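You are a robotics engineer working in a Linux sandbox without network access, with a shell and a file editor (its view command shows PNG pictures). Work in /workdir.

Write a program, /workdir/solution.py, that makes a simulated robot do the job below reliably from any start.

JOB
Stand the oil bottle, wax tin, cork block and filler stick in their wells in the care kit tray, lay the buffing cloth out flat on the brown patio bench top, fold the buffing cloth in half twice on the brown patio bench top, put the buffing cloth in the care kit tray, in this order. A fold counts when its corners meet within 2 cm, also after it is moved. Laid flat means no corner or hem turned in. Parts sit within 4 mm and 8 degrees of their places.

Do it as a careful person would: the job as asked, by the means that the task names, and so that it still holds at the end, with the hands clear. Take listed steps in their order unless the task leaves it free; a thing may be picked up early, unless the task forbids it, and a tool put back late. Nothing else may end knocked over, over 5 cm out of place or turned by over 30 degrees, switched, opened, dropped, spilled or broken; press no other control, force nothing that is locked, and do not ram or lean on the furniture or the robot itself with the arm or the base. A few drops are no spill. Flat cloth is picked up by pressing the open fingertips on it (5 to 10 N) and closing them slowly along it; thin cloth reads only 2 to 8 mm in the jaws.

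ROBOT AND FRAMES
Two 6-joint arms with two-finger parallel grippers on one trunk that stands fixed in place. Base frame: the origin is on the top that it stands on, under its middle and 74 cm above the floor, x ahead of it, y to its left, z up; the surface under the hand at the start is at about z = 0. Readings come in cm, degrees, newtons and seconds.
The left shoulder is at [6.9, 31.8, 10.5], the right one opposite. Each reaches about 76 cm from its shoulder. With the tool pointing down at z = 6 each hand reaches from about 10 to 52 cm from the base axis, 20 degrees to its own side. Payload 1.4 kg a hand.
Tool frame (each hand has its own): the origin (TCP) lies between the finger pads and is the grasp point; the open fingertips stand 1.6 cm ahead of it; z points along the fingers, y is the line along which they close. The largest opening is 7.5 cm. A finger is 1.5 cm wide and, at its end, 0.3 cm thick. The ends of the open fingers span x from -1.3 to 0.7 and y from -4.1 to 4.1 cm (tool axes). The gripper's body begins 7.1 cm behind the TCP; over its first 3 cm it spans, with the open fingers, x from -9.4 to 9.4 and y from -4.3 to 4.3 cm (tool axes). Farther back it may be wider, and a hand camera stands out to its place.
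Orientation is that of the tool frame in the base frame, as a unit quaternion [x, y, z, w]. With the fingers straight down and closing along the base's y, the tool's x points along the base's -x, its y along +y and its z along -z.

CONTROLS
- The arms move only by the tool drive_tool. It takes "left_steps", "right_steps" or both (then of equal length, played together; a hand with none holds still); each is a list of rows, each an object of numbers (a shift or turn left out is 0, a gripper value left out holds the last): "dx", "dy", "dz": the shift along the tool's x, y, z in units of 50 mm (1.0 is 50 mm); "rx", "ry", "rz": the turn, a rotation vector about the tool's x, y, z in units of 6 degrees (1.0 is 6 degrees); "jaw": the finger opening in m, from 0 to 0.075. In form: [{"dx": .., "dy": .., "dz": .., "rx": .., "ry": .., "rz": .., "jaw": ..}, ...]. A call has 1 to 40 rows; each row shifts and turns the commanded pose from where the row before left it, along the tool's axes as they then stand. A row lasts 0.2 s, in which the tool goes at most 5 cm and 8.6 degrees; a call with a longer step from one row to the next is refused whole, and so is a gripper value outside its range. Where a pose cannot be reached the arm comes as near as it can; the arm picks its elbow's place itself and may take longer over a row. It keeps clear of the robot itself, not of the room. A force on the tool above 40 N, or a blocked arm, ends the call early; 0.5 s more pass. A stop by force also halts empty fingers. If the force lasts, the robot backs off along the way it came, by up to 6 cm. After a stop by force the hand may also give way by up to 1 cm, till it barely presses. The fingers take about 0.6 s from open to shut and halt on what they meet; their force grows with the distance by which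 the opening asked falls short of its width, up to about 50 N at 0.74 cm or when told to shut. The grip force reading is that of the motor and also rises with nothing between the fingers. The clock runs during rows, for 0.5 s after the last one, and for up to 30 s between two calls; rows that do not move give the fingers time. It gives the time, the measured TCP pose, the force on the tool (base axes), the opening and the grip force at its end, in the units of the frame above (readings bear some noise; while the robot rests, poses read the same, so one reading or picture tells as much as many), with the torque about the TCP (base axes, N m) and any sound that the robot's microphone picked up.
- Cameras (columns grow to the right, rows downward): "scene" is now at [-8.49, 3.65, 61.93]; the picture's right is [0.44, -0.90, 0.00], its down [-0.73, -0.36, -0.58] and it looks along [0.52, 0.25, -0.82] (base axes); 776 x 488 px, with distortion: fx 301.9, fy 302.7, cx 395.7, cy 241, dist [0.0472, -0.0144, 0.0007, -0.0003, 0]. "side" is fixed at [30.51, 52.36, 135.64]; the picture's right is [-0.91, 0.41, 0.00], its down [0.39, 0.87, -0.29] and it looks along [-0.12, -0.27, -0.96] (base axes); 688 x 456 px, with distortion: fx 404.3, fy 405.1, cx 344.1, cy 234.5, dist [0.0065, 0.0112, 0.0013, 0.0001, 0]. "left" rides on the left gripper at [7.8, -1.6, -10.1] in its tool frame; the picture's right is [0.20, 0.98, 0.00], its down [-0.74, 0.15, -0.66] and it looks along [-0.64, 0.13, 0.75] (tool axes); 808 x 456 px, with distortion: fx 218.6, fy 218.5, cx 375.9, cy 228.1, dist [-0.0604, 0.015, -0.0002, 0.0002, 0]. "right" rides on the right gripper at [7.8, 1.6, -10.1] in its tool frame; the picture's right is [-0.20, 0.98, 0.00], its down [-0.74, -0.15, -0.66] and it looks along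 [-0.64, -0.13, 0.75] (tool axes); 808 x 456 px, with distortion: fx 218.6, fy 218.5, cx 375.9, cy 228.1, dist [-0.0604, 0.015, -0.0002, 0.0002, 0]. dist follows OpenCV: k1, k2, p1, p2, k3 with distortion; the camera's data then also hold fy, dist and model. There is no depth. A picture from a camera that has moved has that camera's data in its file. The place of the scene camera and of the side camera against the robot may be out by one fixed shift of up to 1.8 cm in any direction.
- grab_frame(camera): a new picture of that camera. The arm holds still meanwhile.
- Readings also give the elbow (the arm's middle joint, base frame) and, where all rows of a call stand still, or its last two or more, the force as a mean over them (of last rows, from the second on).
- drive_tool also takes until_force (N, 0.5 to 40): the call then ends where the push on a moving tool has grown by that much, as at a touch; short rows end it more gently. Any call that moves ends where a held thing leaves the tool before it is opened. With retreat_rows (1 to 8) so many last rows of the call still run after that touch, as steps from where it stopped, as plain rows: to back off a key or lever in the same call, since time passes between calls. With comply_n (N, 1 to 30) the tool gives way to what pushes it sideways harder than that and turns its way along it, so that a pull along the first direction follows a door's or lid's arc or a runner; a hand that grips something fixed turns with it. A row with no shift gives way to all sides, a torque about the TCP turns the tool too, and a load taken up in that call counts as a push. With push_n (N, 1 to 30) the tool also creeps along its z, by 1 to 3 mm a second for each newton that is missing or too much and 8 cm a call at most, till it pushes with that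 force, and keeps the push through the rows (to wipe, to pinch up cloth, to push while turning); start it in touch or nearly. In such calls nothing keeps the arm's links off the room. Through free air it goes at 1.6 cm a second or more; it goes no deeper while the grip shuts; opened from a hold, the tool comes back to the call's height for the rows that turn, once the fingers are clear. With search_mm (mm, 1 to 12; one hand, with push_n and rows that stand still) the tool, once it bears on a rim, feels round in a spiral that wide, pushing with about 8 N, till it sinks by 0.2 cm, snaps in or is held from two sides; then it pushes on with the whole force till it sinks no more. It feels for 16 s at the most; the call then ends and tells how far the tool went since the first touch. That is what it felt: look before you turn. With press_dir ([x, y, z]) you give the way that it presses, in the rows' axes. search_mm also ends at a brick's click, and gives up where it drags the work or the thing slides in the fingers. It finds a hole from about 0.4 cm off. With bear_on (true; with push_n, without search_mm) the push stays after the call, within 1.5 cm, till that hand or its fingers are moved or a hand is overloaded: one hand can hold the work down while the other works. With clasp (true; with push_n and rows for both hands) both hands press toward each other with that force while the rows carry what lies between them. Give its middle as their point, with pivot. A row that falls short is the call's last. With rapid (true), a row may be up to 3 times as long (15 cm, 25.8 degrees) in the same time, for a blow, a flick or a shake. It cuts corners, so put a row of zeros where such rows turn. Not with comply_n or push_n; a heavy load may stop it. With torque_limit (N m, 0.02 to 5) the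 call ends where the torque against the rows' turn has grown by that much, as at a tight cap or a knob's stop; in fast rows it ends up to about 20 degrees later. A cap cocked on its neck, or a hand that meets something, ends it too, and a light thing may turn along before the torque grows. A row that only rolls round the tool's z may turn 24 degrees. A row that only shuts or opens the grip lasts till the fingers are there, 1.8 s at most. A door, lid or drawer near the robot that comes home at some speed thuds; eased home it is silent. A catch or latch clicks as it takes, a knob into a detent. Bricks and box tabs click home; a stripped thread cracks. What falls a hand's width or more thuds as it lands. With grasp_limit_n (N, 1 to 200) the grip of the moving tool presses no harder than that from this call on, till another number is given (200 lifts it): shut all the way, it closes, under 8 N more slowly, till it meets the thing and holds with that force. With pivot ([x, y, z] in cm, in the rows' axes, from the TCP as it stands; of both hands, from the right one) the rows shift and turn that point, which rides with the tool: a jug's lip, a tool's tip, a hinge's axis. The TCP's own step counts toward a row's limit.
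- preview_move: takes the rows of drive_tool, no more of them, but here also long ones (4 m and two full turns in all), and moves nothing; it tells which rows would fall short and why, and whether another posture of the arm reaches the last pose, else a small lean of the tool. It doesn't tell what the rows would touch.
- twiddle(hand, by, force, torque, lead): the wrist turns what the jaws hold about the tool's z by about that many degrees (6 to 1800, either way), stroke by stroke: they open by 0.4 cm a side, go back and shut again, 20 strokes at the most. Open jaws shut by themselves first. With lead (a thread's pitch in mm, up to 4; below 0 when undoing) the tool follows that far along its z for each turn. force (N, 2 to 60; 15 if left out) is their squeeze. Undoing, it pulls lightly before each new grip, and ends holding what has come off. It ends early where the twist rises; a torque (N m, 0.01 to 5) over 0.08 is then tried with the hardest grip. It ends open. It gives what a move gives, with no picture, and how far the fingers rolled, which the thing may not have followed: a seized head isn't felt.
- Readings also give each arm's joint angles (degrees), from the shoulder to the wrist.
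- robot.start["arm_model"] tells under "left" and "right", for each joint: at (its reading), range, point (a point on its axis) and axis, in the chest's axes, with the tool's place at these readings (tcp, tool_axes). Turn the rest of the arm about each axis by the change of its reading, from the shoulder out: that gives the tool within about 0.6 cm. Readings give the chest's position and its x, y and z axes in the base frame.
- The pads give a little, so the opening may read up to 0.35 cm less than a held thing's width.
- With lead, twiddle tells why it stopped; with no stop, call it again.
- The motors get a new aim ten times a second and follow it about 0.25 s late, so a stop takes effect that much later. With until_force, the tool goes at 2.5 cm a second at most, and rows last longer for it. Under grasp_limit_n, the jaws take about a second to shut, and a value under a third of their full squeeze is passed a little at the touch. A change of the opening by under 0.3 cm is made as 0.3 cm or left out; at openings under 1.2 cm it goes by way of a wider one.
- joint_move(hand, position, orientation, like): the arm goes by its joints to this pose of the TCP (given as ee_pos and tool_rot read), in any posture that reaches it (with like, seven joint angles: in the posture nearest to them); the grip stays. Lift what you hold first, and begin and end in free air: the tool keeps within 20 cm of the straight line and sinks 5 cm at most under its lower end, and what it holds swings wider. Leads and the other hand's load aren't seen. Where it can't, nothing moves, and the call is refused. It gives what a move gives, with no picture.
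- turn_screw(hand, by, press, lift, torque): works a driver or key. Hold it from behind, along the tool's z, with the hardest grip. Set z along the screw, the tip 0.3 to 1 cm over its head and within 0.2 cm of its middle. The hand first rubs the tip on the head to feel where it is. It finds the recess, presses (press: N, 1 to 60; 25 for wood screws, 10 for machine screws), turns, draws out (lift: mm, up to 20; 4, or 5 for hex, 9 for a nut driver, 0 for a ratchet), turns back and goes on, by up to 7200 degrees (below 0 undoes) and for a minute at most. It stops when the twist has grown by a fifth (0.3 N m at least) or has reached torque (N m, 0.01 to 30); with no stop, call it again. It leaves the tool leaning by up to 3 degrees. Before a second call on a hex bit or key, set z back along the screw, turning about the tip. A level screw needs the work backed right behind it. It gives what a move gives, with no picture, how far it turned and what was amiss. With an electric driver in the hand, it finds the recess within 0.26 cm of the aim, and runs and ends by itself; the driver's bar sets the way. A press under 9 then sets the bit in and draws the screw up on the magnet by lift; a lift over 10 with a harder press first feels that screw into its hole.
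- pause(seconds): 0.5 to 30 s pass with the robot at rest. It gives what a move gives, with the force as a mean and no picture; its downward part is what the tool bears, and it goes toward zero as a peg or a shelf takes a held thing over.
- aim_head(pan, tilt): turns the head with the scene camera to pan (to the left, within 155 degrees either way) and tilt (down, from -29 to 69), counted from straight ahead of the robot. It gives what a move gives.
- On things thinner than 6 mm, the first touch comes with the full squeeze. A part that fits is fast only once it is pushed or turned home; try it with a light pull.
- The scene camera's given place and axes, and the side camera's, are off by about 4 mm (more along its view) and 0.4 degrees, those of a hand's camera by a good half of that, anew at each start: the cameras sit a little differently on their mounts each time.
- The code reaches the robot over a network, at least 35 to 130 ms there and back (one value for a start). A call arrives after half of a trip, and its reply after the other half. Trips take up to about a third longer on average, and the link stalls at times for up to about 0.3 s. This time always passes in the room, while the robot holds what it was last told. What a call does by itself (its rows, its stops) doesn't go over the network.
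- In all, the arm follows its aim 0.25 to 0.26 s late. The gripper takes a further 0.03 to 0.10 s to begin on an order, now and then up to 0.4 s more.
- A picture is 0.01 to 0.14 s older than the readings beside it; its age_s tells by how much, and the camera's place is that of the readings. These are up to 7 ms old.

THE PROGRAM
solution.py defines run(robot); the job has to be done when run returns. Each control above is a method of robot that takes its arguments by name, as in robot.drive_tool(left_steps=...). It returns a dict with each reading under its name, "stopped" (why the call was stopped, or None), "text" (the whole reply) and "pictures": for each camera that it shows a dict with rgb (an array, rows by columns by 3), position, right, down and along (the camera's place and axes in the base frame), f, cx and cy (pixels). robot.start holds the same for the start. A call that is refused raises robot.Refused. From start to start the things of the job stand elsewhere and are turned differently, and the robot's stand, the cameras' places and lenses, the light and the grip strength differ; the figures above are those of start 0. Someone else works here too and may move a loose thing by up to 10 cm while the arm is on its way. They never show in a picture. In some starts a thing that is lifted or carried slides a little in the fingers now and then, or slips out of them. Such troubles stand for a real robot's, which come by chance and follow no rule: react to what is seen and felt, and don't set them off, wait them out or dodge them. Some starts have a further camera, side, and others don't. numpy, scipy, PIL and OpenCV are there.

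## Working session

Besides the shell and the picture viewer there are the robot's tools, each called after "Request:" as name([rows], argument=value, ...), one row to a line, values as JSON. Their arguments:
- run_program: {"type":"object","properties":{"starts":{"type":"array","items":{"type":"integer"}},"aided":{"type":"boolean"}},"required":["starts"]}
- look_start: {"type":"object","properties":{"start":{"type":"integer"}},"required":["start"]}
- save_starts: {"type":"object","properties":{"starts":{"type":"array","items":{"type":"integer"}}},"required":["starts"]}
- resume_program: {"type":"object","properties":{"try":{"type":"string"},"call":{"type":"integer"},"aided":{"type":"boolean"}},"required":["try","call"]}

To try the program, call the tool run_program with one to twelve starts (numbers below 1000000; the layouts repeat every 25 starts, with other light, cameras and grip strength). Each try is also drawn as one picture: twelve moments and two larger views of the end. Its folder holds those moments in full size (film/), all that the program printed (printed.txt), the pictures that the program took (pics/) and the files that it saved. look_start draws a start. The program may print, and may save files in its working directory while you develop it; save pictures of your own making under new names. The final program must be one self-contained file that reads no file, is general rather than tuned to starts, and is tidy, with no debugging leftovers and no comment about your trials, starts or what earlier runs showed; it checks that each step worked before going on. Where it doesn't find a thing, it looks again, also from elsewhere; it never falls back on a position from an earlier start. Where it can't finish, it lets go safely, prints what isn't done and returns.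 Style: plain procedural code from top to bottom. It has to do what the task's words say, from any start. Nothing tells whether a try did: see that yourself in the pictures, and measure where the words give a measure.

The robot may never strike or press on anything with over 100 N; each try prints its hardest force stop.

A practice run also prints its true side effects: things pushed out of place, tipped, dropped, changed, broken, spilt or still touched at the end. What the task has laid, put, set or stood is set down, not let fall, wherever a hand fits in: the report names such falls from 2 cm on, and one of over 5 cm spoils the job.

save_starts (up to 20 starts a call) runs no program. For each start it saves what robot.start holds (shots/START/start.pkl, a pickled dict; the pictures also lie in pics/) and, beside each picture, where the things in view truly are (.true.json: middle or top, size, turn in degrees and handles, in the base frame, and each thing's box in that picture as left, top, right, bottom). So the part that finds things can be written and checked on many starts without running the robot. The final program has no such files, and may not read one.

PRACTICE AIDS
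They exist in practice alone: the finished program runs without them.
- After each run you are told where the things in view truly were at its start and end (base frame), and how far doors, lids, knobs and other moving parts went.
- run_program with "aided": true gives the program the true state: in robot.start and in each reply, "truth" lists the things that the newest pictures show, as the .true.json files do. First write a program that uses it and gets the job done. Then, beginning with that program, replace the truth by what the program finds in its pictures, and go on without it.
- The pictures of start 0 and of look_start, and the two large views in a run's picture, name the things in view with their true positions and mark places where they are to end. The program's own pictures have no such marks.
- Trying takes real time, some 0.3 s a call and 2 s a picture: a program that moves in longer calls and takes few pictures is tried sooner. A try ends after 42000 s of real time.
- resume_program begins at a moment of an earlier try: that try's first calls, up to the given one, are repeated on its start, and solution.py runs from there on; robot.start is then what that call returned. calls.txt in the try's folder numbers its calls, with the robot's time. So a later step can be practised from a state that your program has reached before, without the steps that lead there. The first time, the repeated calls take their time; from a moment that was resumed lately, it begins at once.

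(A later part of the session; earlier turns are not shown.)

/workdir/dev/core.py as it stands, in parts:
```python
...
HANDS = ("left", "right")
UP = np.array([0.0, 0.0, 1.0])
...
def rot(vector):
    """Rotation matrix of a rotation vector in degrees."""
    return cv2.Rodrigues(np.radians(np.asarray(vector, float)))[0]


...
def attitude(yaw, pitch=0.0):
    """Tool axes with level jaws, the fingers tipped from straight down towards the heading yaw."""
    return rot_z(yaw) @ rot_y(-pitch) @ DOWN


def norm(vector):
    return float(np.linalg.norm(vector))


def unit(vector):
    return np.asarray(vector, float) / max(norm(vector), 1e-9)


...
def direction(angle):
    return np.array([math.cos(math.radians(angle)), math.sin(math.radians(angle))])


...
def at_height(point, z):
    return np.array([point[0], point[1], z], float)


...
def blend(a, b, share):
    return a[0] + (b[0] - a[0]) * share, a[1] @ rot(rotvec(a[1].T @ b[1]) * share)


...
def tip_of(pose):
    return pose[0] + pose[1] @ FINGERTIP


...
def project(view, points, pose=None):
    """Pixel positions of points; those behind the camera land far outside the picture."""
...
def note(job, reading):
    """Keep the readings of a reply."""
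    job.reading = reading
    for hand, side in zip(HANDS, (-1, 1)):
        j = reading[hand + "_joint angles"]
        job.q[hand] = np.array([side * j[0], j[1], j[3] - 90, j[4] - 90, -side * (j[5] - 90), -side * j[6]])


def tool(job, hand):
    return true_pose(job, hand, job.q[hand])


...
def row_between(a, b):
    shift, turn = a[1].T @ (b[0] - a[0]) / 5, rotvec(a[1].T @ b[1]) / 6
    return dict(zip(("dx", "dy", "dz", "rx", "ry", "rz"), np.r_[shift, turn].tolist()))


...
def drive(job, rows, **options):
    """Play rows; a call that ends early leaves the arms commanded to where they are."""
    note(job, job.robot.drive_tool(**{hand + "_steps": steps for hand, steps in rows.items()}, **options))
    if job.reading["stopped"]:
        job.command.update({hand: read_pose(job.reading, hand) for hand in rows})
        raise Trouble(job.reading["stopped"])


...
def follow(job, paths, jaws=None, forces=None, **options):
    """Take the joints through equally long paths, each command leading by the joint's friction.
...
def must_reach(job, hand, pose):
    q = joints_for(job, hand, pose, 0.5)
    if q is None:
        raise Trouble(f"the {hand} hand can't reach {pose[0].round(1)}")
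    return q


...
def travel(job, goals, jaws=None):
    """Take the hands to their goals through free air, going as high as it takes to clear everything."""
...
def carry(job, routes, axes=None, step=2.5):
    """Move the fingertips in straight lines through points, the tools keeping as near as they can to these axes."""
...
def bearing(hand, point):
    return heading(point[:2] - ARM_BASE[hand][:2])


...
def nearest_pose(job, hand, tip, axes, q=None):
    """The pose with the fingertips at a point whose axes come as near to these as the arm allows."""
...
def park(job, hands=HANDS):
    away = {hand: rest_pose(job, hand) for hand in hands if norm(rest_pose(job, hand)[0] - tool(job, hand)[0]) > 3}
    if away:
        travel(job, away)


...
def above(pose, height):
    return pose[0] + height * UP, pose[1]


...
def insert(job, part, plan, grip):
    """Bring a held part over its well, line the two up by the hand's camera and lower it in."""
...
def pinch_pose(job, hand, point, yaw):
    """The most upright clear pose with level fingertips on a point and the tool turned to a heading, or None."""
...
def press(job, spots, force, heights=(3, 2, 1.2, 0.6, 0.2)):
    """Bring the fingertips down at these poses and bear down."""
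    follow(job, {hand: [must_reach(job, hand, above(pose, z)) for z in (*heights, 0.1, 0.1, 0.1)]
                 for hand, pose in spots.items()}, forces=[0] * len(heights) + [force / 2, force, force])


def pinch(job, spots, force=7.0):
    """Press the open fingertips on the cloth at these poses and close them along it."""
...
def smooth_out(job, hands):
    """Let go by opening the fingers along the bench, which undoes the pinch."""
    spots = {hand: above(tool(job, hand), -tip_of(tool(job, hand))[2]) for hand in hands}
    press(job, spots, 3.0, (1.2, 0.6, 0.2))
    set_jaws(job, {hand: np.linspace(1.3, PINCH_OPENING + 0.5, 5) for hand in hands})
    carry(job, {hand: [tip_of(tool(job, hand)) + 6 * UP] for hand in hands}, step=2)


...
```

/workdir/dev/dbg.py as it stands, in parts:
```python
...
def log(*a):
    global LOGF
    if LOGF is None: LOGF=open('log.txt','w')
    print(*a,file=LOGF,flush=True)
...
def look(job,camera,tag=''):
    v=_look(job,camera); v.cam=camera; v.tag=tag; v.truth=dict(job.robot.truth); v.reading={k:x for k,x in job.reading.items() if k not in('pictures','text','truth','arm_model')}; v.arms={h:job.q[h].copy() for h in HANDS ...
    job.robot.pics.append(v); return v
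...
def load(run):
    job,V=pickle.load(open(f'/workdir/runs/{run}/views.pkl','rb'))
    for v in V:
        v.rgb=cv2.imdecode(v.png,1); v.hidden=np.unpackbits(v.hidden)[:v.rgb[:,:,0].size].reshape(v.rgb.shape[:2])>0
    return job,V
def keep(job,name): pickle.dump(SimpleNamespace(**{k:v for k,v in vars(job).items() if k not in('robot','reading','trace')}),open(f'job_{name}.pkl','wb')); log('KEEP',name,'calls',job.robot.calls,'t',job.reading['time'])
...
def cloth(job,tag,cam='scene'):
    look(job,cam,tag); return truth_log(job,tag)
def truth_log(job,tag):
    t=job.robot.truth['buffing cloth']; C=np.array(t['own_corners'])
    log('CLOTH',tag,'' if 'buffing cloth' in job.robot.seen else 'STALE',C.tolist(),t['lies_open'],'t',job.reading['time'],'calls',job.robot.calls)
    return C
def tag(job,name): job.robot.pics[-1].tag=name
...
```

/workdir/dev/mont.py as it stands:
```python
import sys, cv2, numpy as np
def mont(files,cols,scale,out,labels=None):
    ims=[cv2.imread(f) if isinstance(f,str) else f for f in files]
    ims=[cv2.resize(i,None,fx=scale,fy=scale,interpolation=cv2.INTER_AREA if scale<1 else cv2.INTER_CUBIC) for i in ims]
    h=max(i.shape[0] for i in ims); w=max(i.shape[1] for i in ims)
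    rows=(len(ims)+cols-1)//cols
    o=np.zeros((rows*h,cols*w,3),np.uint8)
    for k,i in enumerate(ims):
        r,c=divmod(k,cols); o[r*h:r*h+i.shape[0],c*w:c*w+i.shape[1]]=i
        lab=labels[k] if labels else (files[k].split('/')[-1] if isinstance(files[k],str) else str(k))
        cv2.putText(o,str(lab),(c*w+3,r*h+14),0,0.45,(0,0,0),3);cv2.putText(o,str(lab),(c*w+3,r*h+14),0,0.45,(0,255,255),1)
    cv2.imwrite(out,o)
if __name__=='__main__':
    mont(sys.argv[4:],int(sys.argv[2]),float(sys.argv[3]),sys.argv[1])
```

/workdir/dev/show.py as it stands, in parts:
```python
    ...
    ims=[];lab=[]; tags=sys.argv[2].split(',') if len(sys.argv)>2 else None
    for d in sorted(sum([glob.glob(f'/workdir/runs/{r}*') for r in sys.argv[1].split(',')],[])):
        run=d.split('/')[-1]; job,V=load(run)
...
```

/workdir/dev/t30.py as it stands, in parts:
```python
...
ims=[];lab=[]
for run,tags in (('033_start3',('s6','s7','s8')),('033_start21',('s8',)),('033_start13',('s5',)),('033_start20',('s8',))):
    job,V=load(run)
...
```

View /workdir/dev/m1.png

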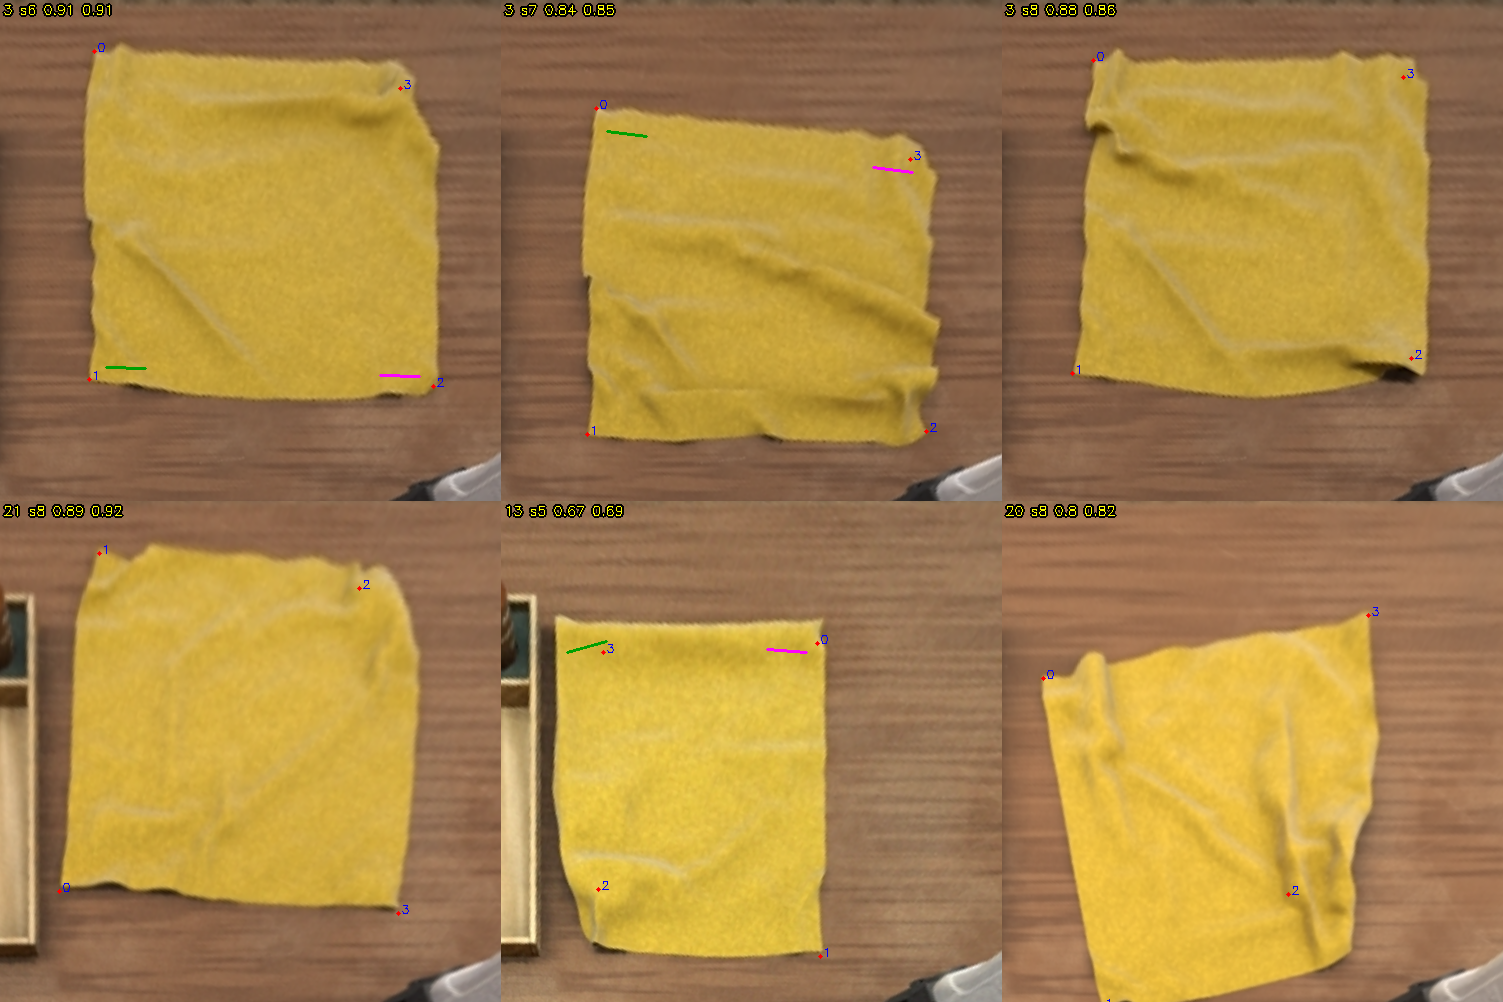

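```bash
cd /workdir
cat >> dev/dbg.py <<'E'
def end_job(robot,run):
    job=pickle.load(open(f'/workdir/runs/{run}/views.pkl','rb'))[0]; job.robot=robot; job.trace=log; note(job,robot.start); return job
def corners(job): return np.array(job.robot.truth['buffing cloth']['own_corners'])
def closeup(job,hand,point,tag,yaw=None,z=7):
    yaw=bearing(hand,point) if yaw is None else yaw
    p=at_height(np.array(point[:2])-3*direction(yaw),z)
    travel(job,{hand:nearest_pose(job,hand,p,attitude(yaw,10),job.q[hand])},{hand:7.5}); note(job,job.robot.pause(seconds=.5)); look(job,hand,tag); return truth_log(job,tag)
E
cat > solution.py <<'E'
import sys; sys.path.insert(0,'/workdir/dev')
from dbg import *
def stroke(job,hand,a,b,force,yaw):
    pa,pb=[pinch_pose(job,hand,p,yaw) for p in (a,b)]
    travel(job,{hand:above(pa,4)},{hand:0})
    press(job,{hand:pa},force)
    n=int(norm(np.subtract(a,b))/.7)+1
    follow(job,{hand:[must_reach(job,hand,blend(pa,pb,k/n)) for k in range(1,n+1)]},forces=[force]*n)
    log('stroke',force,tip_of(tool(job,hand)),job.reading[hand+'_force'])
    carry(job,{hand:[tip_of(tool(job,hand))+6*UP]})
@guarded
def run(robot,box):
    job=end_job(robot,'033_start3'); box.append(job)
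    C=cloth(job,'a0'); mid=C.mean(0)[:2]
    closeup(job,'right',C[2],'c2'); closeup(job,'right',C[3],'c3')
    for f in (4,12,20):
        d=unit(mid-C[3,:2]); a=C[3,:2]-0.8*d
        stroke(job,'right',a,a+4*d,f,0)
        C=closeup(job,'right',C[3],f'c3 f{f}')
    park(job); C=cloth(job,'a1')
    p=C[1,:2]+5*unit(mid-C[1,:2]); pose=pinch_pose(job,'left',p,-45)
    travel(job,{'left':above(pose,4)},{'left':4}); pinch(job,{'left':pose})
    carry(job,{'left':[at_height(p,20),(30,0,52)]},{'left':attitude(-50,40)})
    note(job,robot.aim_head(pan=0.,tilt=50.))
    for k in range(5):
        C=cloth(job,f'h{k}'); log('  dist',[round(norm(C[1]-C[j]),2) for j in (0,2,3)]); note(job,robot.pause(seconds=15))
E
tail -3 runs/033_start3/calls.txt
```

```text
274 579.1 s drive_tool
275 585.6 s drive_tool
276 585.7 s grab_frame
```

Request:
resume_program(try="033_start3", call=276, aided=true)

```text
start 3: the program ran to its end; ended at 727 s after 45 calls; force stops 0; side effects: none; picture: runs/034_start3/film.png
truly, at the start (base frame, cm): worktop oil bottle middle [55.5, 34.7, 5.2], turned 19.0 degrees; wax tin middle [54.6, 17.0, 1.9], turned 84.0 degrees; cork block middle [43.9, -9.1, 1.9], turned 10.0 degrees; filler stick middle [51.9, 7.6, 3.4], turned 30.0 degrees; buffing cloth middle [12.0, 70.8, 2.0], its own corners [[25.5, 74.9, 0.3], [13.2, 75.7, 0.1], [1.7, 78.3, 0.1], [7.1, 63.5, 0.3]], 24% lying open; brown patio bench top top [27.0, -10.0, 0.0], turned -90.0 degrees; care kit tray top [28.6, 22.0, 0.6], turned -90.0 degrees; care kit tray middle [32.5, 22.0, 1.8], turned 90.0 degrees; care kit carton middle [4.5, -56.0, 5.5], turned 96.0 degrees
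truly, at the end (base frame, cm): worktop oil bottle middle [44.7, 13.1, 5.8], turned -28.0 degrees; wax tin middle [44.9, 19.6, 2.5], turned 83.0 degrees; cork block middle [44.8, 27.0, 2.5], turned 90.0 degrees; filler stick middle [44.6, 31.9, 4.0], turned 31.0 degrees; buffing cloth middle [39.2, -16.7, 0.4], its own corners [[56.9, -1.0, 0.1], [23.3, 1.0, 0.1], [25.8, -32.2, 0.1], [53.8, -32.6, 0.1]], 91% lying open; brown patio bench top top [27.0, -10.0, 0.0], turned -90.0 degrees; care kit tray top [28.6, 22.0, 0.6], turned -90.0 degrees; care kit carton middle [4.5, -56.0, 5.5], turned 96.0 degrees; unit leg carton middle [-10.5, -90.0, 8.0], turned 82.0 degrees
```

```bash
cd /workdir; cat runs/034_start3/log.txt | cut -c1-170; cd dev; python3 show.py 034 a,c,h 4 1.2
```

```text
CLOTH a0  [[56.1, -1.1, 0.1], [24.7, 1.0, 0.1], [26.2, -33.0, 0.1], [54.4, -32.2, 0.1]] 0.88 t 585.7 calls 1
CLOTH c2  [[56.1, -1.1, 0.1], [24.7, 1.0, 0.1], [26.2, -33.0, 0.1], [54.4, -32.2, 0.1]] 0.88 t 590.3 calls 4
CLOTH c3  [[56.1, -1.1, 0.1], [24.7, 1.0, 0.1], [26.2, -33.0, 0.1], [54.4, -32.2, 0.1]] 0.88 t 594.7 calls 7
stroke 4 [ 53.04 -30.54   0.01] [10.3, -2.9, 6.4]
CLOTH c3 f4  [[56.1, -1.0, 0.1], [24.7, 1.0, 0.1], [26.2, -33.0, 0.1], [54.1, -32.6, 0.1]] 0.88 t 604.4 calls 14
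stroke 12 [ 53.21 -31.64  -0.12] [7.9, -3.5, 11.2]
CLOTH c3 f12  [[56.1, -1.0, 0.1], [24.7, 1.0, 0.1], [26.2, -33.0, 0.1], [54.0, -32.7, 0.1]] 0.88 t 614.3 calls 21
stroke 20 [ 54.01 -32.74  -0.35] [6.2, -4.1, 17.8]
CLOTH c3 f20  [[56.1, -1.0, 0.1], [24.7, 1.0, 0.1], [26.2, -33.0, 0.1], [53.9, -32.6, 0.1]] 0.88 t 624.6 calls 28
CLOTH a1  [[56.1, -1.0, 0.1], [24.7, 1.0, 0.1], [26.2, -33.0, 0.1], [53.9, -32.6, 0.1]] 0.88 t 629.3 calls 30
  pinch left [28.1 -2.7] yaw -45 tilt 0 off [-0.1  0.1  0.3] w 0.0
CLOTH h0  [[56.9, -1.0, 0.1], [23.3, 1.0, 0.1], [25.8, -32.2, 0.1], [53.8, -32.6, 0.1]] 0.91 t 648.0 calls 36
  dist [33.66, 33.29, 45.38]
CLOTH h1  [[56.9, -1.0, 0.1], [23.3, 1.0, 0.1], [25.8, -32.2, 0.1], [53.8, -32.6, 0.1]] 0.91 t 663.8 calls 38
  dist [33.66, 33.29, 45.38]
CLOTH h2  [[56.9, -1.0, 0.1], [23.3, 1.0, 0.1], [25.8, -32.2, 0.1], [53.8, -32.6, 0.1]] 0.91 t 679.5 calls 40
  dist [33.66, 33.29, 45.38]
CLOTH h3  [[56.9, -1.0, 0.1], [23.3, 1.0, 0.1], [25.8, -32.2, 0.1], [53.8, -32.6, 0.1]] 0.91 t 695.5 calls 42
  dist [33.66, 33.29, 45.38]
CLOTH h4  [[56.9, -1.0, 0.1], [23.3, 1.0, 0.1], [25.8, -32.2, 0.1], [53.8, -32.6, 0.1]] 0.91 t 711.3 calls 44
  dist [33.66, 33.29, 45.38]
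```

View /workdir/dev/m1.png

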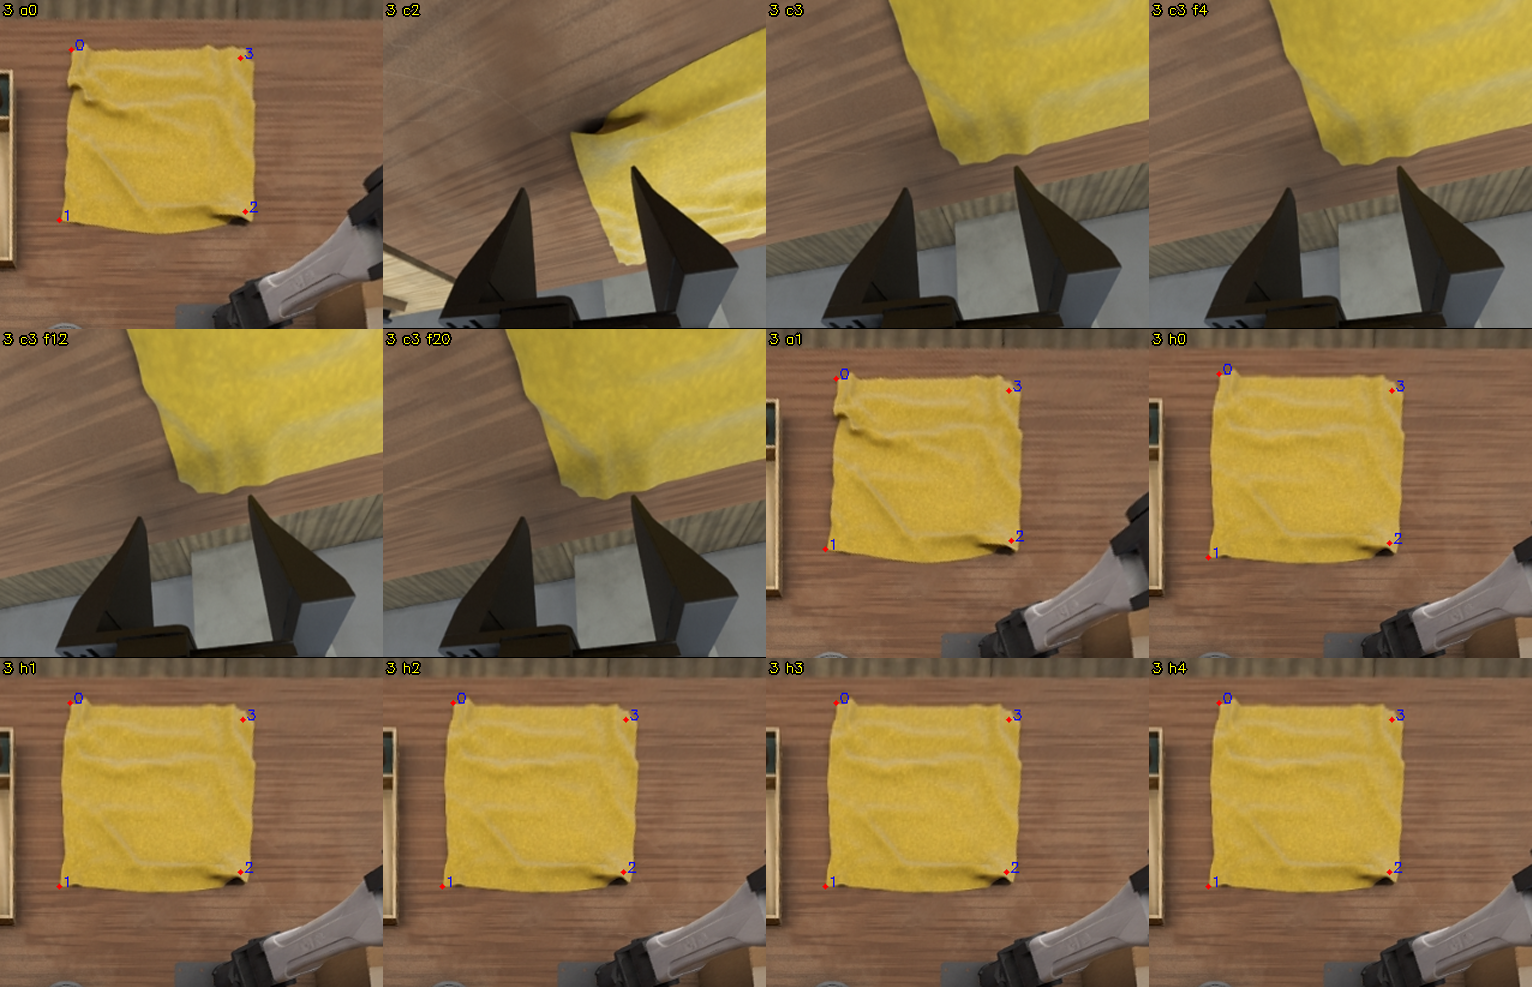

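```bash
cd /workdir; cat > solution.py <<'E'
import sys; sys.path.insert(0,'/workdir/dev')
from dbg import *
def stroke(job,hand,a,b,force,yaw,opening,name):
    pa,pb=[pinch_pose(job,hand,p,yaw) for p in (a,b)]
    travel(job,{hand:above(pa,4)},{hand:opening})
    press(job,{hand:pa},force); look(job,hand,name+' down'); C0=corners(job); t0=tip_of(tool(job,hand))
    n=int(norm(np.subtract(a,b))/.7)+1
    follow(job,{hand:[must_reach(job,hand,blend(pa,pb,k/n)) for k in range(1,n+1)]},forces=[force]*n)
    look(job,hand,name+' end'); C1=corners(job)
    log(name,'force',force,'tip',t0,'moved',tip_of(tool(job,hand))-t0,job.reading[hand+'_force'],'\n   corners moved',(C1-C0).round(1).tolist())
    carry(job,{hand:[tip_of(tool(job,hand))+6*UP]}); look(job,hand,name+' up'); C2=corners(job)
    log('   after',(C2-C0).round(1).tolist(),job.robot.truth['buffing cloth']['lies_open'])
    return C2
@guarded
def run(robot,box):
    job=end_job(robot,'033_start3'); box.append(job)
    C=cloth(job,'a0'); mid=C.mean(0)[:2]
    d=unit(C[1,:2]-mid); a=C[1,:2]-5*d
    C=stroke(job,'left',a,a+3*d,3,-45,0,'out shut')
    a=C[1,:2]+(3,-5)
    C=stroke(job,'left',a,a+(-2,2),3,0,4,'out open')
    park(job)
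    d=unit(mid-C[3,:2]); a=C[3,:2]-0.8*d
    C=stroke(job,'right',a,a+5*d,6,0,0,'ear shut')
    a=C[3,:2]+(-1,2)
    C=stroke(job,'right',a,a+5*d,6,0,4,'ear open')
    park(job); cloth(job,'a1')
E
```

```text
(no output)
```

Request:
resume_program(try="033_start3", call=276, aided=true)

```text
start 3: the program ran to its end; ended at 636 s after 32 calls; force stops 0; side effects: none; picture: runs/035_start3/film.png
truly, at the start (base frame, cm): worktop oil bottle middle [55.5, 34.7, 5.2], turned 19.0 degrees; wax tin middle [54.6, 17.0, 1.9], turned 84.0 degrees; cork block middle [43.9, -9.1, 1.9], turned 10.0 degrees; filler stick middle [51.9, 7.6, 3.4], turned 30.0 degrees; buffing cloth middle [12.0, 70.8, 2.0], its own corners [[25.5, 74.9, 0.3], [13.2, 75.7, 0.1], [1.7, 78.3, 0.1], [7.1, 63.5, 0.3]], 24% lying open; brown patio bench top top [27.0, -10.0, 0.0], turned -90.0 degrees; care kit tray top [28.6, 22.0, 0.6], turned -90.0 degrees; care kit tray middle [32.5, 22.0, 1.8], turned 90.0 degrees; care kit carton middle [4.5, -56.0, 5.5], turned 96.0 degrees
truly, at the end (base frame, cm): worktop oil bottle middle [44.7, 13.1, 5.8], turned -28.0 degrees; wax tin middle [44.9, 19.6, 2.5], turned 83.0 degrees; cork block middle [44.8, 27.0, 2.5], turned 90.0 degrees; filler stick middle [44.6, 31.9, 4.0], turned 31.0 degrees; buffing cloth middle [38.7, -15.6, 0.3], its own corners [[57.7, -0.8, 0.1], [22.6, 3.0, 0.1], [25.2, -31.6, 0.1], [52.7, -29.8, 0.1]], 91% lying open; brown patio bench top top [27.0, -10.0, 0.0], turned -90.0 degrees; care kit tray top [28.6, 22.0, 0.6], turned -90.0 degrees; care kit carton middle [4.5, -56.0, 5.5], turned 96.0 degrees; care kit tray middle [32.5, 22.0, 1.8], turned 90.0 degrees; unit leg carton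 middle [-10.5, -90.0, 8.0], turned 82.0 degrees
```

```bash
cd /workdir; cat runs/035_start3/log.txt | cut -c1-170; cd dev; python3 show.py 035 a1,out,ear 6 .9
```

```text
CLOTH a0  [[56.1, -1.1, 0.1], [24.7, 1.0, 0.1], [26.2, -33.0, 0.1], [54.4, -32.2, 0.1]] 0.88 t 585.7 calls 1
out shut force 3 tip [28.32 -2.65  0.34] moved [-1.29  1.33  0.07] [5.0, -6.0, 5.0] 
   corners moved [[0.8, 0.2, 0.0], [-1.4, 1.2, 0.0], [-0.2, 0.5, 0.0], [0.0, 0.0, 0.0]]
   after [[0.8, 0.2, 0.0], [-1.2, 1.1, 0.0], [-0.2, 0.5, 0.0], [0.0, 0.0, 0.0]] 0.92
out open force 3 tip [26.28 -2.88  0.36] moved [-0.99  1.16  0.09] [5.3, -5.2, 4.9] 
   corners moved [[0.8, 0.1, 0.0], [-1.0, 1.1, 0.4], [-0.8, 1.0, 0.0], [-0.6, -0.2, 0.0]]
   after [[0.8, 0.1, 0.0], [-0.7, 1.0, 0.0], [-0.8, 1.0, 0.0], [-0.6, -0.2, 0.0]] 0.95
ear shut force 6 tip [ 54.74 -33.12  -0.15] moved [-2.08  3.12 -0.01] [-7.1, -1.0, 3.7] 
   corners moved [[0.0, 0.0, 0.0], [0.0, 0.0, 0.0], [0.0, 0.0, 0.0], [-2.0, 2.7, 0.0]]
   after [[0.0, 0.0, 0.0], [0.0, 0.0, 0.0], [0.0, 0.0, 0.0], [-0.3, 0.5, 0.1]] 0.94
ear open force 6 tip [ 52.37 -30.14  -0.13] moved [-2.31  3.29  0.02] [9.5, -1.3, 4.8] 
   corners moved [[0.0, 0.0, 0.0], [0.0, 0.0, 0.0], [0.0, 0.0, 0.0], [-2.2, 3.0, 0.1]]
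   after [[0.0, 0.0, 0.0], [0.0, 0.0, 0.0], [0.0, 0.0, 0.0], [-0.5, 2.4, 0.1]] 0.91
CLOTH a1  [[57.7, -0.8, 0.1], [22.6, 3.0, 0.1], [25.2, -31.6, 0.1], [52.7, -29.8, 0.1]] 0.91 t 636.1 calls 32
```

View /workdir/dev/m1.png

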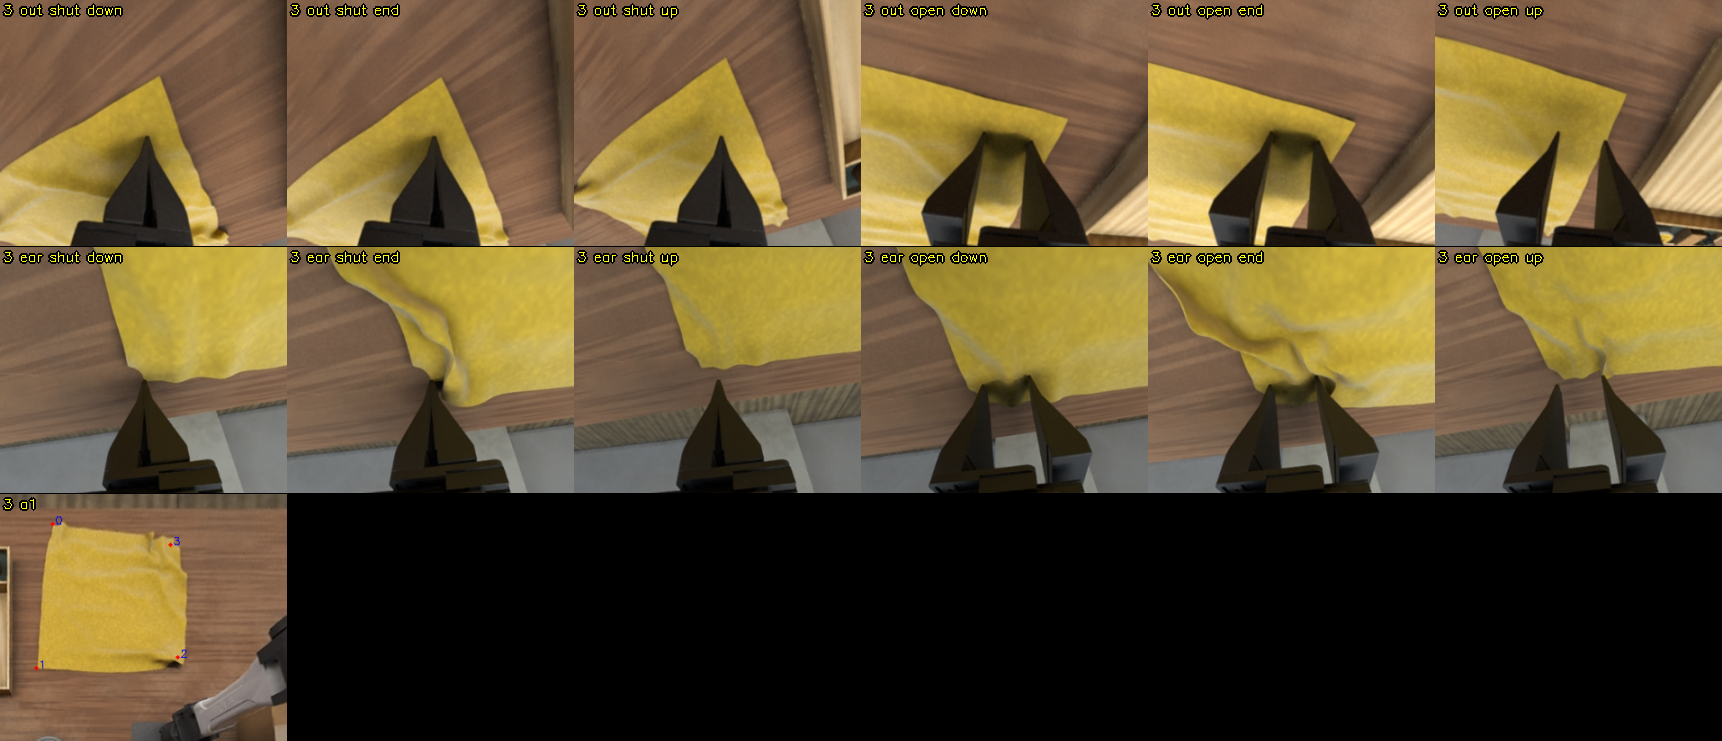

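```bash
cd /workdir; cat > solution.py <<'E'
import sys; sys.path.insert(0,'/workdir/dev')
from dbg import *
def dist(job,tag,cam='scene'):
    C=cloth(job,tag,cam); log('  d01 d12 d23 d30 d02 d13',[float(round(norm(C[i]-C[j]),1)) for i,j in ((0,1),(1,2),(2,3),(3,0),(0,2),(1,3))]); return C
@guarded
def run(robot,box):
    job=end_job(robot,'033_start3'); box.append(job)
    C=cloth(job,'a0')
    spots={'left':pinch_pose(job,'left',C[1,:2]+(2,-3.7),0)}
    travel(job,{h:above(p,4) for h,p in spots.items()},{'left':4}); pinch(job,spots)
    carry(job,{'left':[(28,-4,20),(30,0,54)]},{'left':attitude(-50,40)})
    note(job,robot.aim_head(pan=0.,tilt=50.))
    for k in range(4):
        C=dist(job,f'h{k}'); note(job,robot.pause(seconds=10))
    low=C[C[:,2].argmin()]
    for k,ang in enumerate((0,)):
        pose=nearest_pose(job,'right',low+(-2,-8,2),attitude(60,50),job.q['right'])
        travel(job,{'right':pose}); dist(job,'h close','right')
E
cat > dev/raw.py <<'E'
"""raw.py run tags cols scale [crop x0,y0,x1,y1]: the logged pictures as they are, true corners marked"""
from show import *
ims=[];lab=[]; tags=sys.argv[2].split(','); crop=eval(sys.argv[5]) if len(sys.argv)>5 else None
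for d in sorted(sum([glob.glob(f'/workdir/runs/{r}*') for r in sys.argv[1].split(',')],[])):
    run=d.split('/')[-1]; job,V=load(run)
    for v in V:
        if v.tag and any(v.tag.startswith(t) for t in tags):
            im=v.rgb[:,:,::-1].copy(); t=v.truth.get('buffing cloth')
            for k,p in enumerate(t['own_corners']):
                c=tuple(int(x) for x in project(v,np.array(p,float))); cv2.circle(im,c,1,(0,0,255),-1); cv2.putText(im,str(k),(c[0]+5,c[1]),0,.35,(255,0,0),1)
            if crop: im=im[crop[1]:crop[3],crop[0]:crop[2]]
            else: im=cv2.resize(im,(776,460))
            ims.append(im); lab.append(run[9:]+' '+v.tag)
mont(ims,int(sys.argv[3]),float(sys.argv[4]),'/workdir/dev/m1.png',lab)
E
```

```text
(no output)
```

Request:
resume_program(try="033_start3", call=276, aided=true)

```text
start 3: the program ran to its end; ended at 657 s after 16 calls; force stops 0; side effects: ck cloth is still touched; picture: runs/036_start3/film.png
truly, at the start (base frame, cm): worktop oil bottle middle [55.5, 34.7, 5.2], turned 19.0 degrees; wax tin middle [54.6, 17.0, 1.9], turned 84.0 degrees; cork block middle [43.9, -9.1, 1.9], turned 10.0 degrees; filler stick middle [51.9, 7.6, 3.4], turned 30.0 degrees; buffing cloth middle [12.0, 70.8, 2.0], its own corners [[25.5, 74.9, 0.3], [13.2, 75.7, 0.1], [1.7, 78.3, 0.1], [7.1, 63.5, 0.3]], 24% lying open; brown patio bench top top [27.0, -10.0, 0.0], turned -90.0 degrees; care kit tray top [28.6, 22.0, 0.6], turned -90.0 degrees; care kit tray middle [32.5, 22.0, 1.8], turned 90.0 degrees; care kit carton middle [4.5, -56.0, 5.5], turned 96.0 degrees
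truly, at the end (base frame, cm): worktop oil bottle middle [44.7, 13.1, 5.8], turned -28.0 degrees; wax tin middle [44.9, 19.6, 2.5], turned 83.0 degrees; cork block middle [44.8, 27.0, 2.5], turned 90.0 degrees; filler stick middle [44.6, 31.9, 4.0], turned 31.0 degrees; buffing cloth middle [31.1, -1.9, 36.8], its own corners [[31.1, 4.8, 29.6], [31.5, -0.6, 53.1], [31.0, 2.1, 26.7], [34.3, -4.7, 16.6]], 14% lying open; brown patio bench top top [27.0, -10.0, 0.0], turned -90.0 degrees; care kit tray top [28.6, 22.0, 0.6], turned -90.0 degrees; care kit tray middle [32.5, 22.0, 1.8], turned 90.0 degrees
```

```bash
cd /workdir; cat runs/036_start3/log.txt | cut -c1-170; cd dev; python3 raw.py 036 h0,h3,"h c" 3 1.4 230,30,630,430
```

```text
CLOTH a0  [[56.1, -1.1, 0.1], [24.7, 1.0, 0.1], [26.2, -33.0, 0.1], [54.4, -32.2, 0.1]] 0.88 t 585.7 calls 1
  pinch left [26.7 -2.7] yaw 0 tilt 0 off [ 0.2 -0.   0.4] w 0.39
CLOTH h0  [[31.1, 4.8, 29.6], [31.4, -0.8, 53.1], [31.0, 2.1, 26.7], [34.2, -4.4, 16.5]] 0.14 t 608.2 calls 7
  d01 d12 d23 d30 d02 d13 [24.2, 26.6, 12.5, 16.3, 4.0, 36.9]
CLOTH h1  [[31.1, 4.7, 29.6], [31.4, -0.7, 53.1], [30.9, 2.0, 26.7], [34.2, -4.9, 16.6]] 0.14 t 619.0 calls 9
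  d01 d12 d23 d30 d02 d13 [24.1, 26.5, 12.7, 16.5, 4.0, 36.8]
CLOTH h2  [[31.1, 4.7, 29.6], [31.5, -0.7, 53.1], [31.0, 2.0, 26.7], [34.2, -4.8, 16.5]] 0.14 t 629.8 calls 11
  d01 d12 d23 d30 d02 d13 [24.1, 26.5, 12.7, 16.5, 4.0, 36.9]
CLOTH h3  [[31.1, 4.8, 29.6], [31.5, -0.6, 53.1], [31.0, 2.1, 26.7], [34.3, -4.7, 16.6]] 0.14 t 640.6 calls 13
  d01 d12 d23 d30 d02 d13 [24.1, 26.5, 12.6, 16.4, 4.0, 36.8]
CLOTH h close  [[31.1, 4.8, 29.6], [31.5, -0.6, 53.1], [31.0, 2.1, 26.7], [34.3, -4.7, 16.6]] 0.14 t 656.4 calls 16
  d01 d12 d23 d30 d02 d13 [24.1, 26.5, 12.6, 16.4, 4.0, 36.8]
```

View /workdir/dev/m1.png

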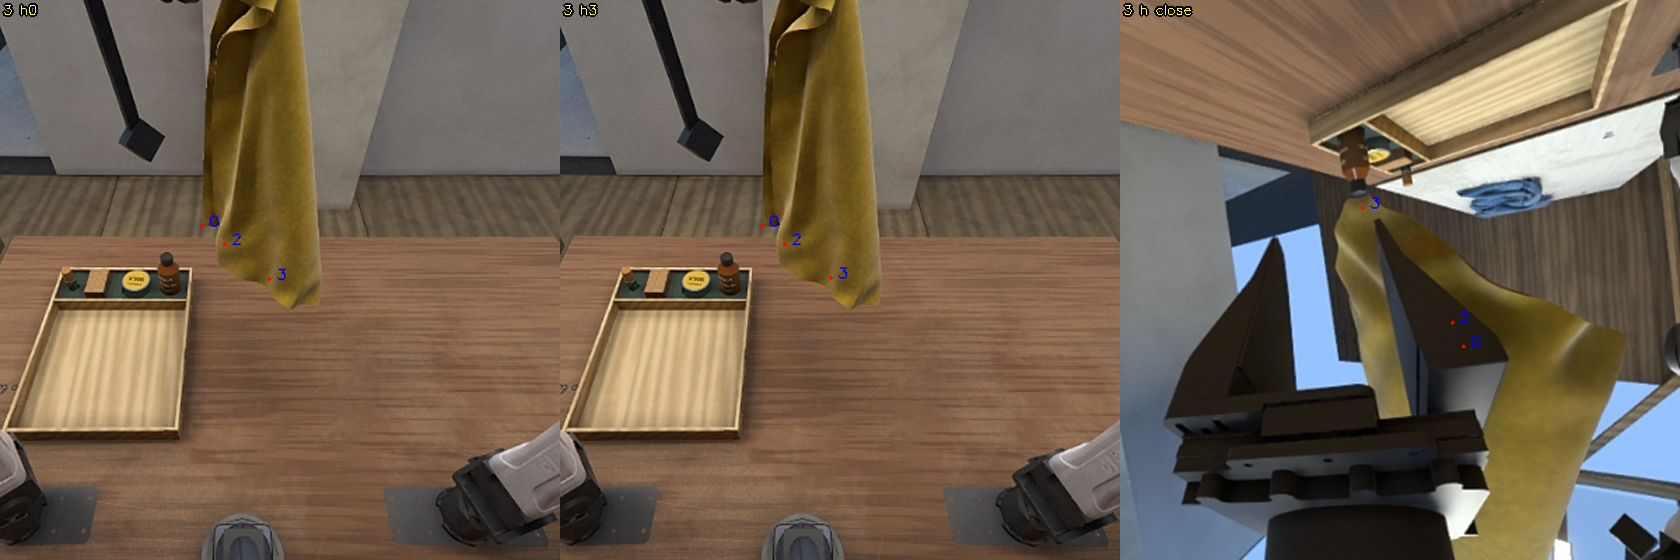

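```bash
cd /workdir; cat >> dev/dbg.py <<'E'
def dist(job,tag,cam='scene'):
    C=cloth(job,tag,cam); log('  d01 d12 d23 d30 d02 d13',[float(round(norm(C[i]-C[j]),1)) for i,j in ((0,1),(1,2),(2,3),(3,0),(0,2),(1,3))]); return C
def take_at(job,pts,yaws=None):
    spots={h:pinch_pose(job,h,np.array(p[:2]),(yaws or {}).get(h,0)) for h,p in pts.items()}
    travel(job,{h:above(p,4) for h,p in spots.items()},dict.fromkeys(spots,4)); pinch(job,spots); return spots
def rapid(job,hands,offsets):
    rows={}
    for h in hands:
        base=job.command[h]; poses=[base]+[(base[0]+np.array(o[:3],float),rot(np.array(o[3:6] if len(o)>3 else (0,0,0),float))@base[1]) for o in offsets]
        rows[h]=[row_between(a,b) for a,b in zip(poses,poses[1:])]; job.command[h]=poses[-1]
    drive(job,rows,rapid=True)
E
cat > solution.py <<'E'
import sys; sys.path.insert(0,'/workdir/dev')
from dbg import *
@guarded
def run(robot,box):
    job=end_job(robot,'033_start3'); box.append(job)
    C=cloth(job,'a0')
    take_at(job,{'left':C[1,:2]+(2,-3.7),'right':C[2,:2]+(2,3.5)})
    ax={h:attitude(0) for h in HANDS}
    carry(job,{'left':[(28,-3,8),(36,-3,25),(36,-3,40)],'right':[(28,-29.5,8),(36,-29.5,25),(36,-29.5,40)]},ax)
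    note(job,robot.aim_head(pan=-25.,tilt=45.))
    dist(job,'h0')
    for name,offs in (('x4',[(4,0,0),(-4,0,0)]*4+[(0,0,0)]),('x7',[(7,0,0),(-7,0,0)]*4+[(0,0,0)]),('x7slow',[(7,0,0),(7,0,0),(-7,0,0),(-7,0,0)]*3+[(0,0,0)]),('z',[(0,0,7),(0,0,-3)]*4+[(0,0,0)]),('fling',[(-7,0,0),(-7,0,0),(-7,0,0),(5,0,5),(14,0,7),(4,0,2),(-6,0,0),(0,0,0)])):
        t=job.reading['time']; rapid(job,HANDS,offs); log(name,'took',job.reading['time']-t,len(offs)); note(job,robot.pause(seconds=2)); dist(job,'h '+name)
    way=((25, 35), (26, 31), (33, 25), (43, 15), (50, 7), (53, 2))
    carry(job,{h:[(x,y,z) for x,z in way] for h,y in zip(HANDS,(-3,-29.5))},ax,2)
    smooth_out(job,HANDS); park(job); C=dist(job,'a1')
    closeup(job,'right',C[3],'c3',z=4); closeup(job,'right',C[2],'c2',z=4)
    keep(job,'flip')
E
```

```text
(no output)
```

Request:
resume_program(try="033_start3", call=276, aided=true)

```text
start 3: the program ran to its end; ended at 634 s after 26 calls; force stops 0; side effects: none; picture: runs/037_start3/film.png
truly, at the start (base frame, cm): worktop oil bottle middle [55.5, 34.7, 5.2], turned 19.0 degrees; wax tin middle [54.6, 17.0, 1.9], turned 84.0 degrees; cork block middle [43.9, -9.1, 1.9], turned 10.0 degrees; filler stick middle [51.9, 7.6, 3.4], turned 30.0 degrees; buffing cloth middle [12.0, 70.8, 2.0], its own corners [[25.5, 74.9, 0.3], [13.2, 75.7, 0.1], [1.7, 78.3, 0.1], [7.1, 63.5, 0.3]], 24% lying open; brown patio bench top top [27.0, -10.0, 0.0], turned -90.0 degrees; care kit tray top [28.6, 22.0, 0.6], turned -90.0 degrees; care kit tray middle [32.5, 22.0, 1.8], turned 90.0 degrees; care kit carton middle [4.5, -56.0, 5.5], turned 96.0 degrees
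truly, at the end (base frame, cm): worktop oil bottle middle [44.7, 13.1, 5.8], turned -28.0 degrees; wax tin middle [44.9, 19.6, 2.5], turned 83.0 degrees; cork block middle [44.8, 27.0, 2.5], turned 90.0 degrees; filler stick middle [44.6, 31.9, 4.0], turned 31.0 degrees; buffing cloth middle [37.9, -25.6, 1.0], its own corners [[20.7, -9.2, 0.1], [39.3, -30.1, 0.9], [40.5, -32.2, 1.1], [36.8, -30.1, 0.1]], 30% lying open; brown patio bench top top [27.0, -10.0, 0.0], turned -90.0 degrees; care kit tray top [28.6, 22.0, 0.6], turned -90.0 degrees
```

```bash
cd /workdir; cat runs/037_start3/log.txt | cut -c1-170; cd dev; python3 raw.py 037 h,a1,c 5 .9 200,60,600,430
```

```text
CLOTH a0  [[56.1, -1.1, 0.1], [24.7, 1.0, 0.1], [26.2, -33.0, 0.1], [54.4, -32.2, 0.1]] 0.88 t 585.7 calls 1
  pinch left [26.7 -2.7] yaw 0 tilt 0 off [ 0.2 -0.1  0.3] w 0.36
  pinch right [ 28.2 -29.5] yaw 0 tilt 0 off [-0.2 -0.2 -0.3] w 0.27
CLOTH h0  [[39.3, -5.4, 11.8], [35.0, -4.6, 38.2], [35.1, -30.0, 33.5], [37.4, -33.5, 19.8]] 0.16 t 607.0 calls 7
  d01 d12 d23 d30 d02 d13 [26.8, 25.8, 14.3, 29.3, 33.1, 34.3]
x4 took 1.2000000000000455 9
CLOTH h x4  [[39.9, -3.1, 13.8], [36.4, -4.6, 40.3], [39.1, -29.8, 33.1], [41.6, -33.2, 19.3]] 0.16 t 610.8 calls 10
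  d01 d12 d23 d30 d02 d13 [26.8, 26.3, 14.4, 30.6, 33.0, 35.9]
x7 took 1.0 9
CLOTH h x7  [[40.1, -4.1, 13.5], [36.6, -4.7, 40.0], [44.4, -29.8, 33.5], [47.1, -33.1, 19.6]] 0.16 t 614.5 calls 13
  d01 d12 d23 d30 d02 d13 [26.7, 27.1, 14.5, 30.5, 32.8, 36.5]
x7slow took 0.8999999999999773 13
CLOTH h x7slow  [[40.8, -4.5, 13.4], [36.9, -4.6, 39.9], [44.8, -29.8, 33.9], [47.9, -32.9, 20.1]] 0.16 t 618.1 calls 16
  d01 d12 d23 d30 d02 d13 [26.8, 27.1, 14.5, 30.0, 32.8, 36.2]
z took 1.0 9
CLOTH h z  [[40.7, -4.4, 13.5], [36.9, -4.6, 40.1], [44.7, -29.7, 33.9], [48.0, -32.8, 20.1]] 0.16 t 621.8 calls 19
  d01 d12 d23 d30 d02 d13 [26.9, 27.0, 14.5, 30.1, 32.7, 36.3]
fling took 2.1000000000000227 8
CLOTH h fling  [[36.9, -4.0, 14.7], [33.6, -4.6, 41.3], [41.3, -29.6, 34.6], [45.5, -32.1, 20.7]] 0.16 t 626.6 calls 22
  d01 d12 d23 d30 d02 d13 [26.8, 27.0, 14.7, 30.0, 32.7, 36.4]
FAILED Traceback (most recent call last):
  File "/workdir/dev/dbg.py", line 85, in run
    try: f(Spy(robot),box)
         ~^^^^^^^^^^^^^^^^
  File "solution.py", line 16, in run
    smooth_out(job,HANDS); park(job); C=dist(job,'a1')
                           ~~~~^^^^^
  File "/workdir/dev/core.py", line 784, in park
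    travel(job, away)
    ~~~~~~^^^^^^^^^^^
  File "/workdir/dev/core.py", line 711, in travel
    raise Trouble("there is no free way for the hand")
core.Trouble: there is no free way for the hand
```

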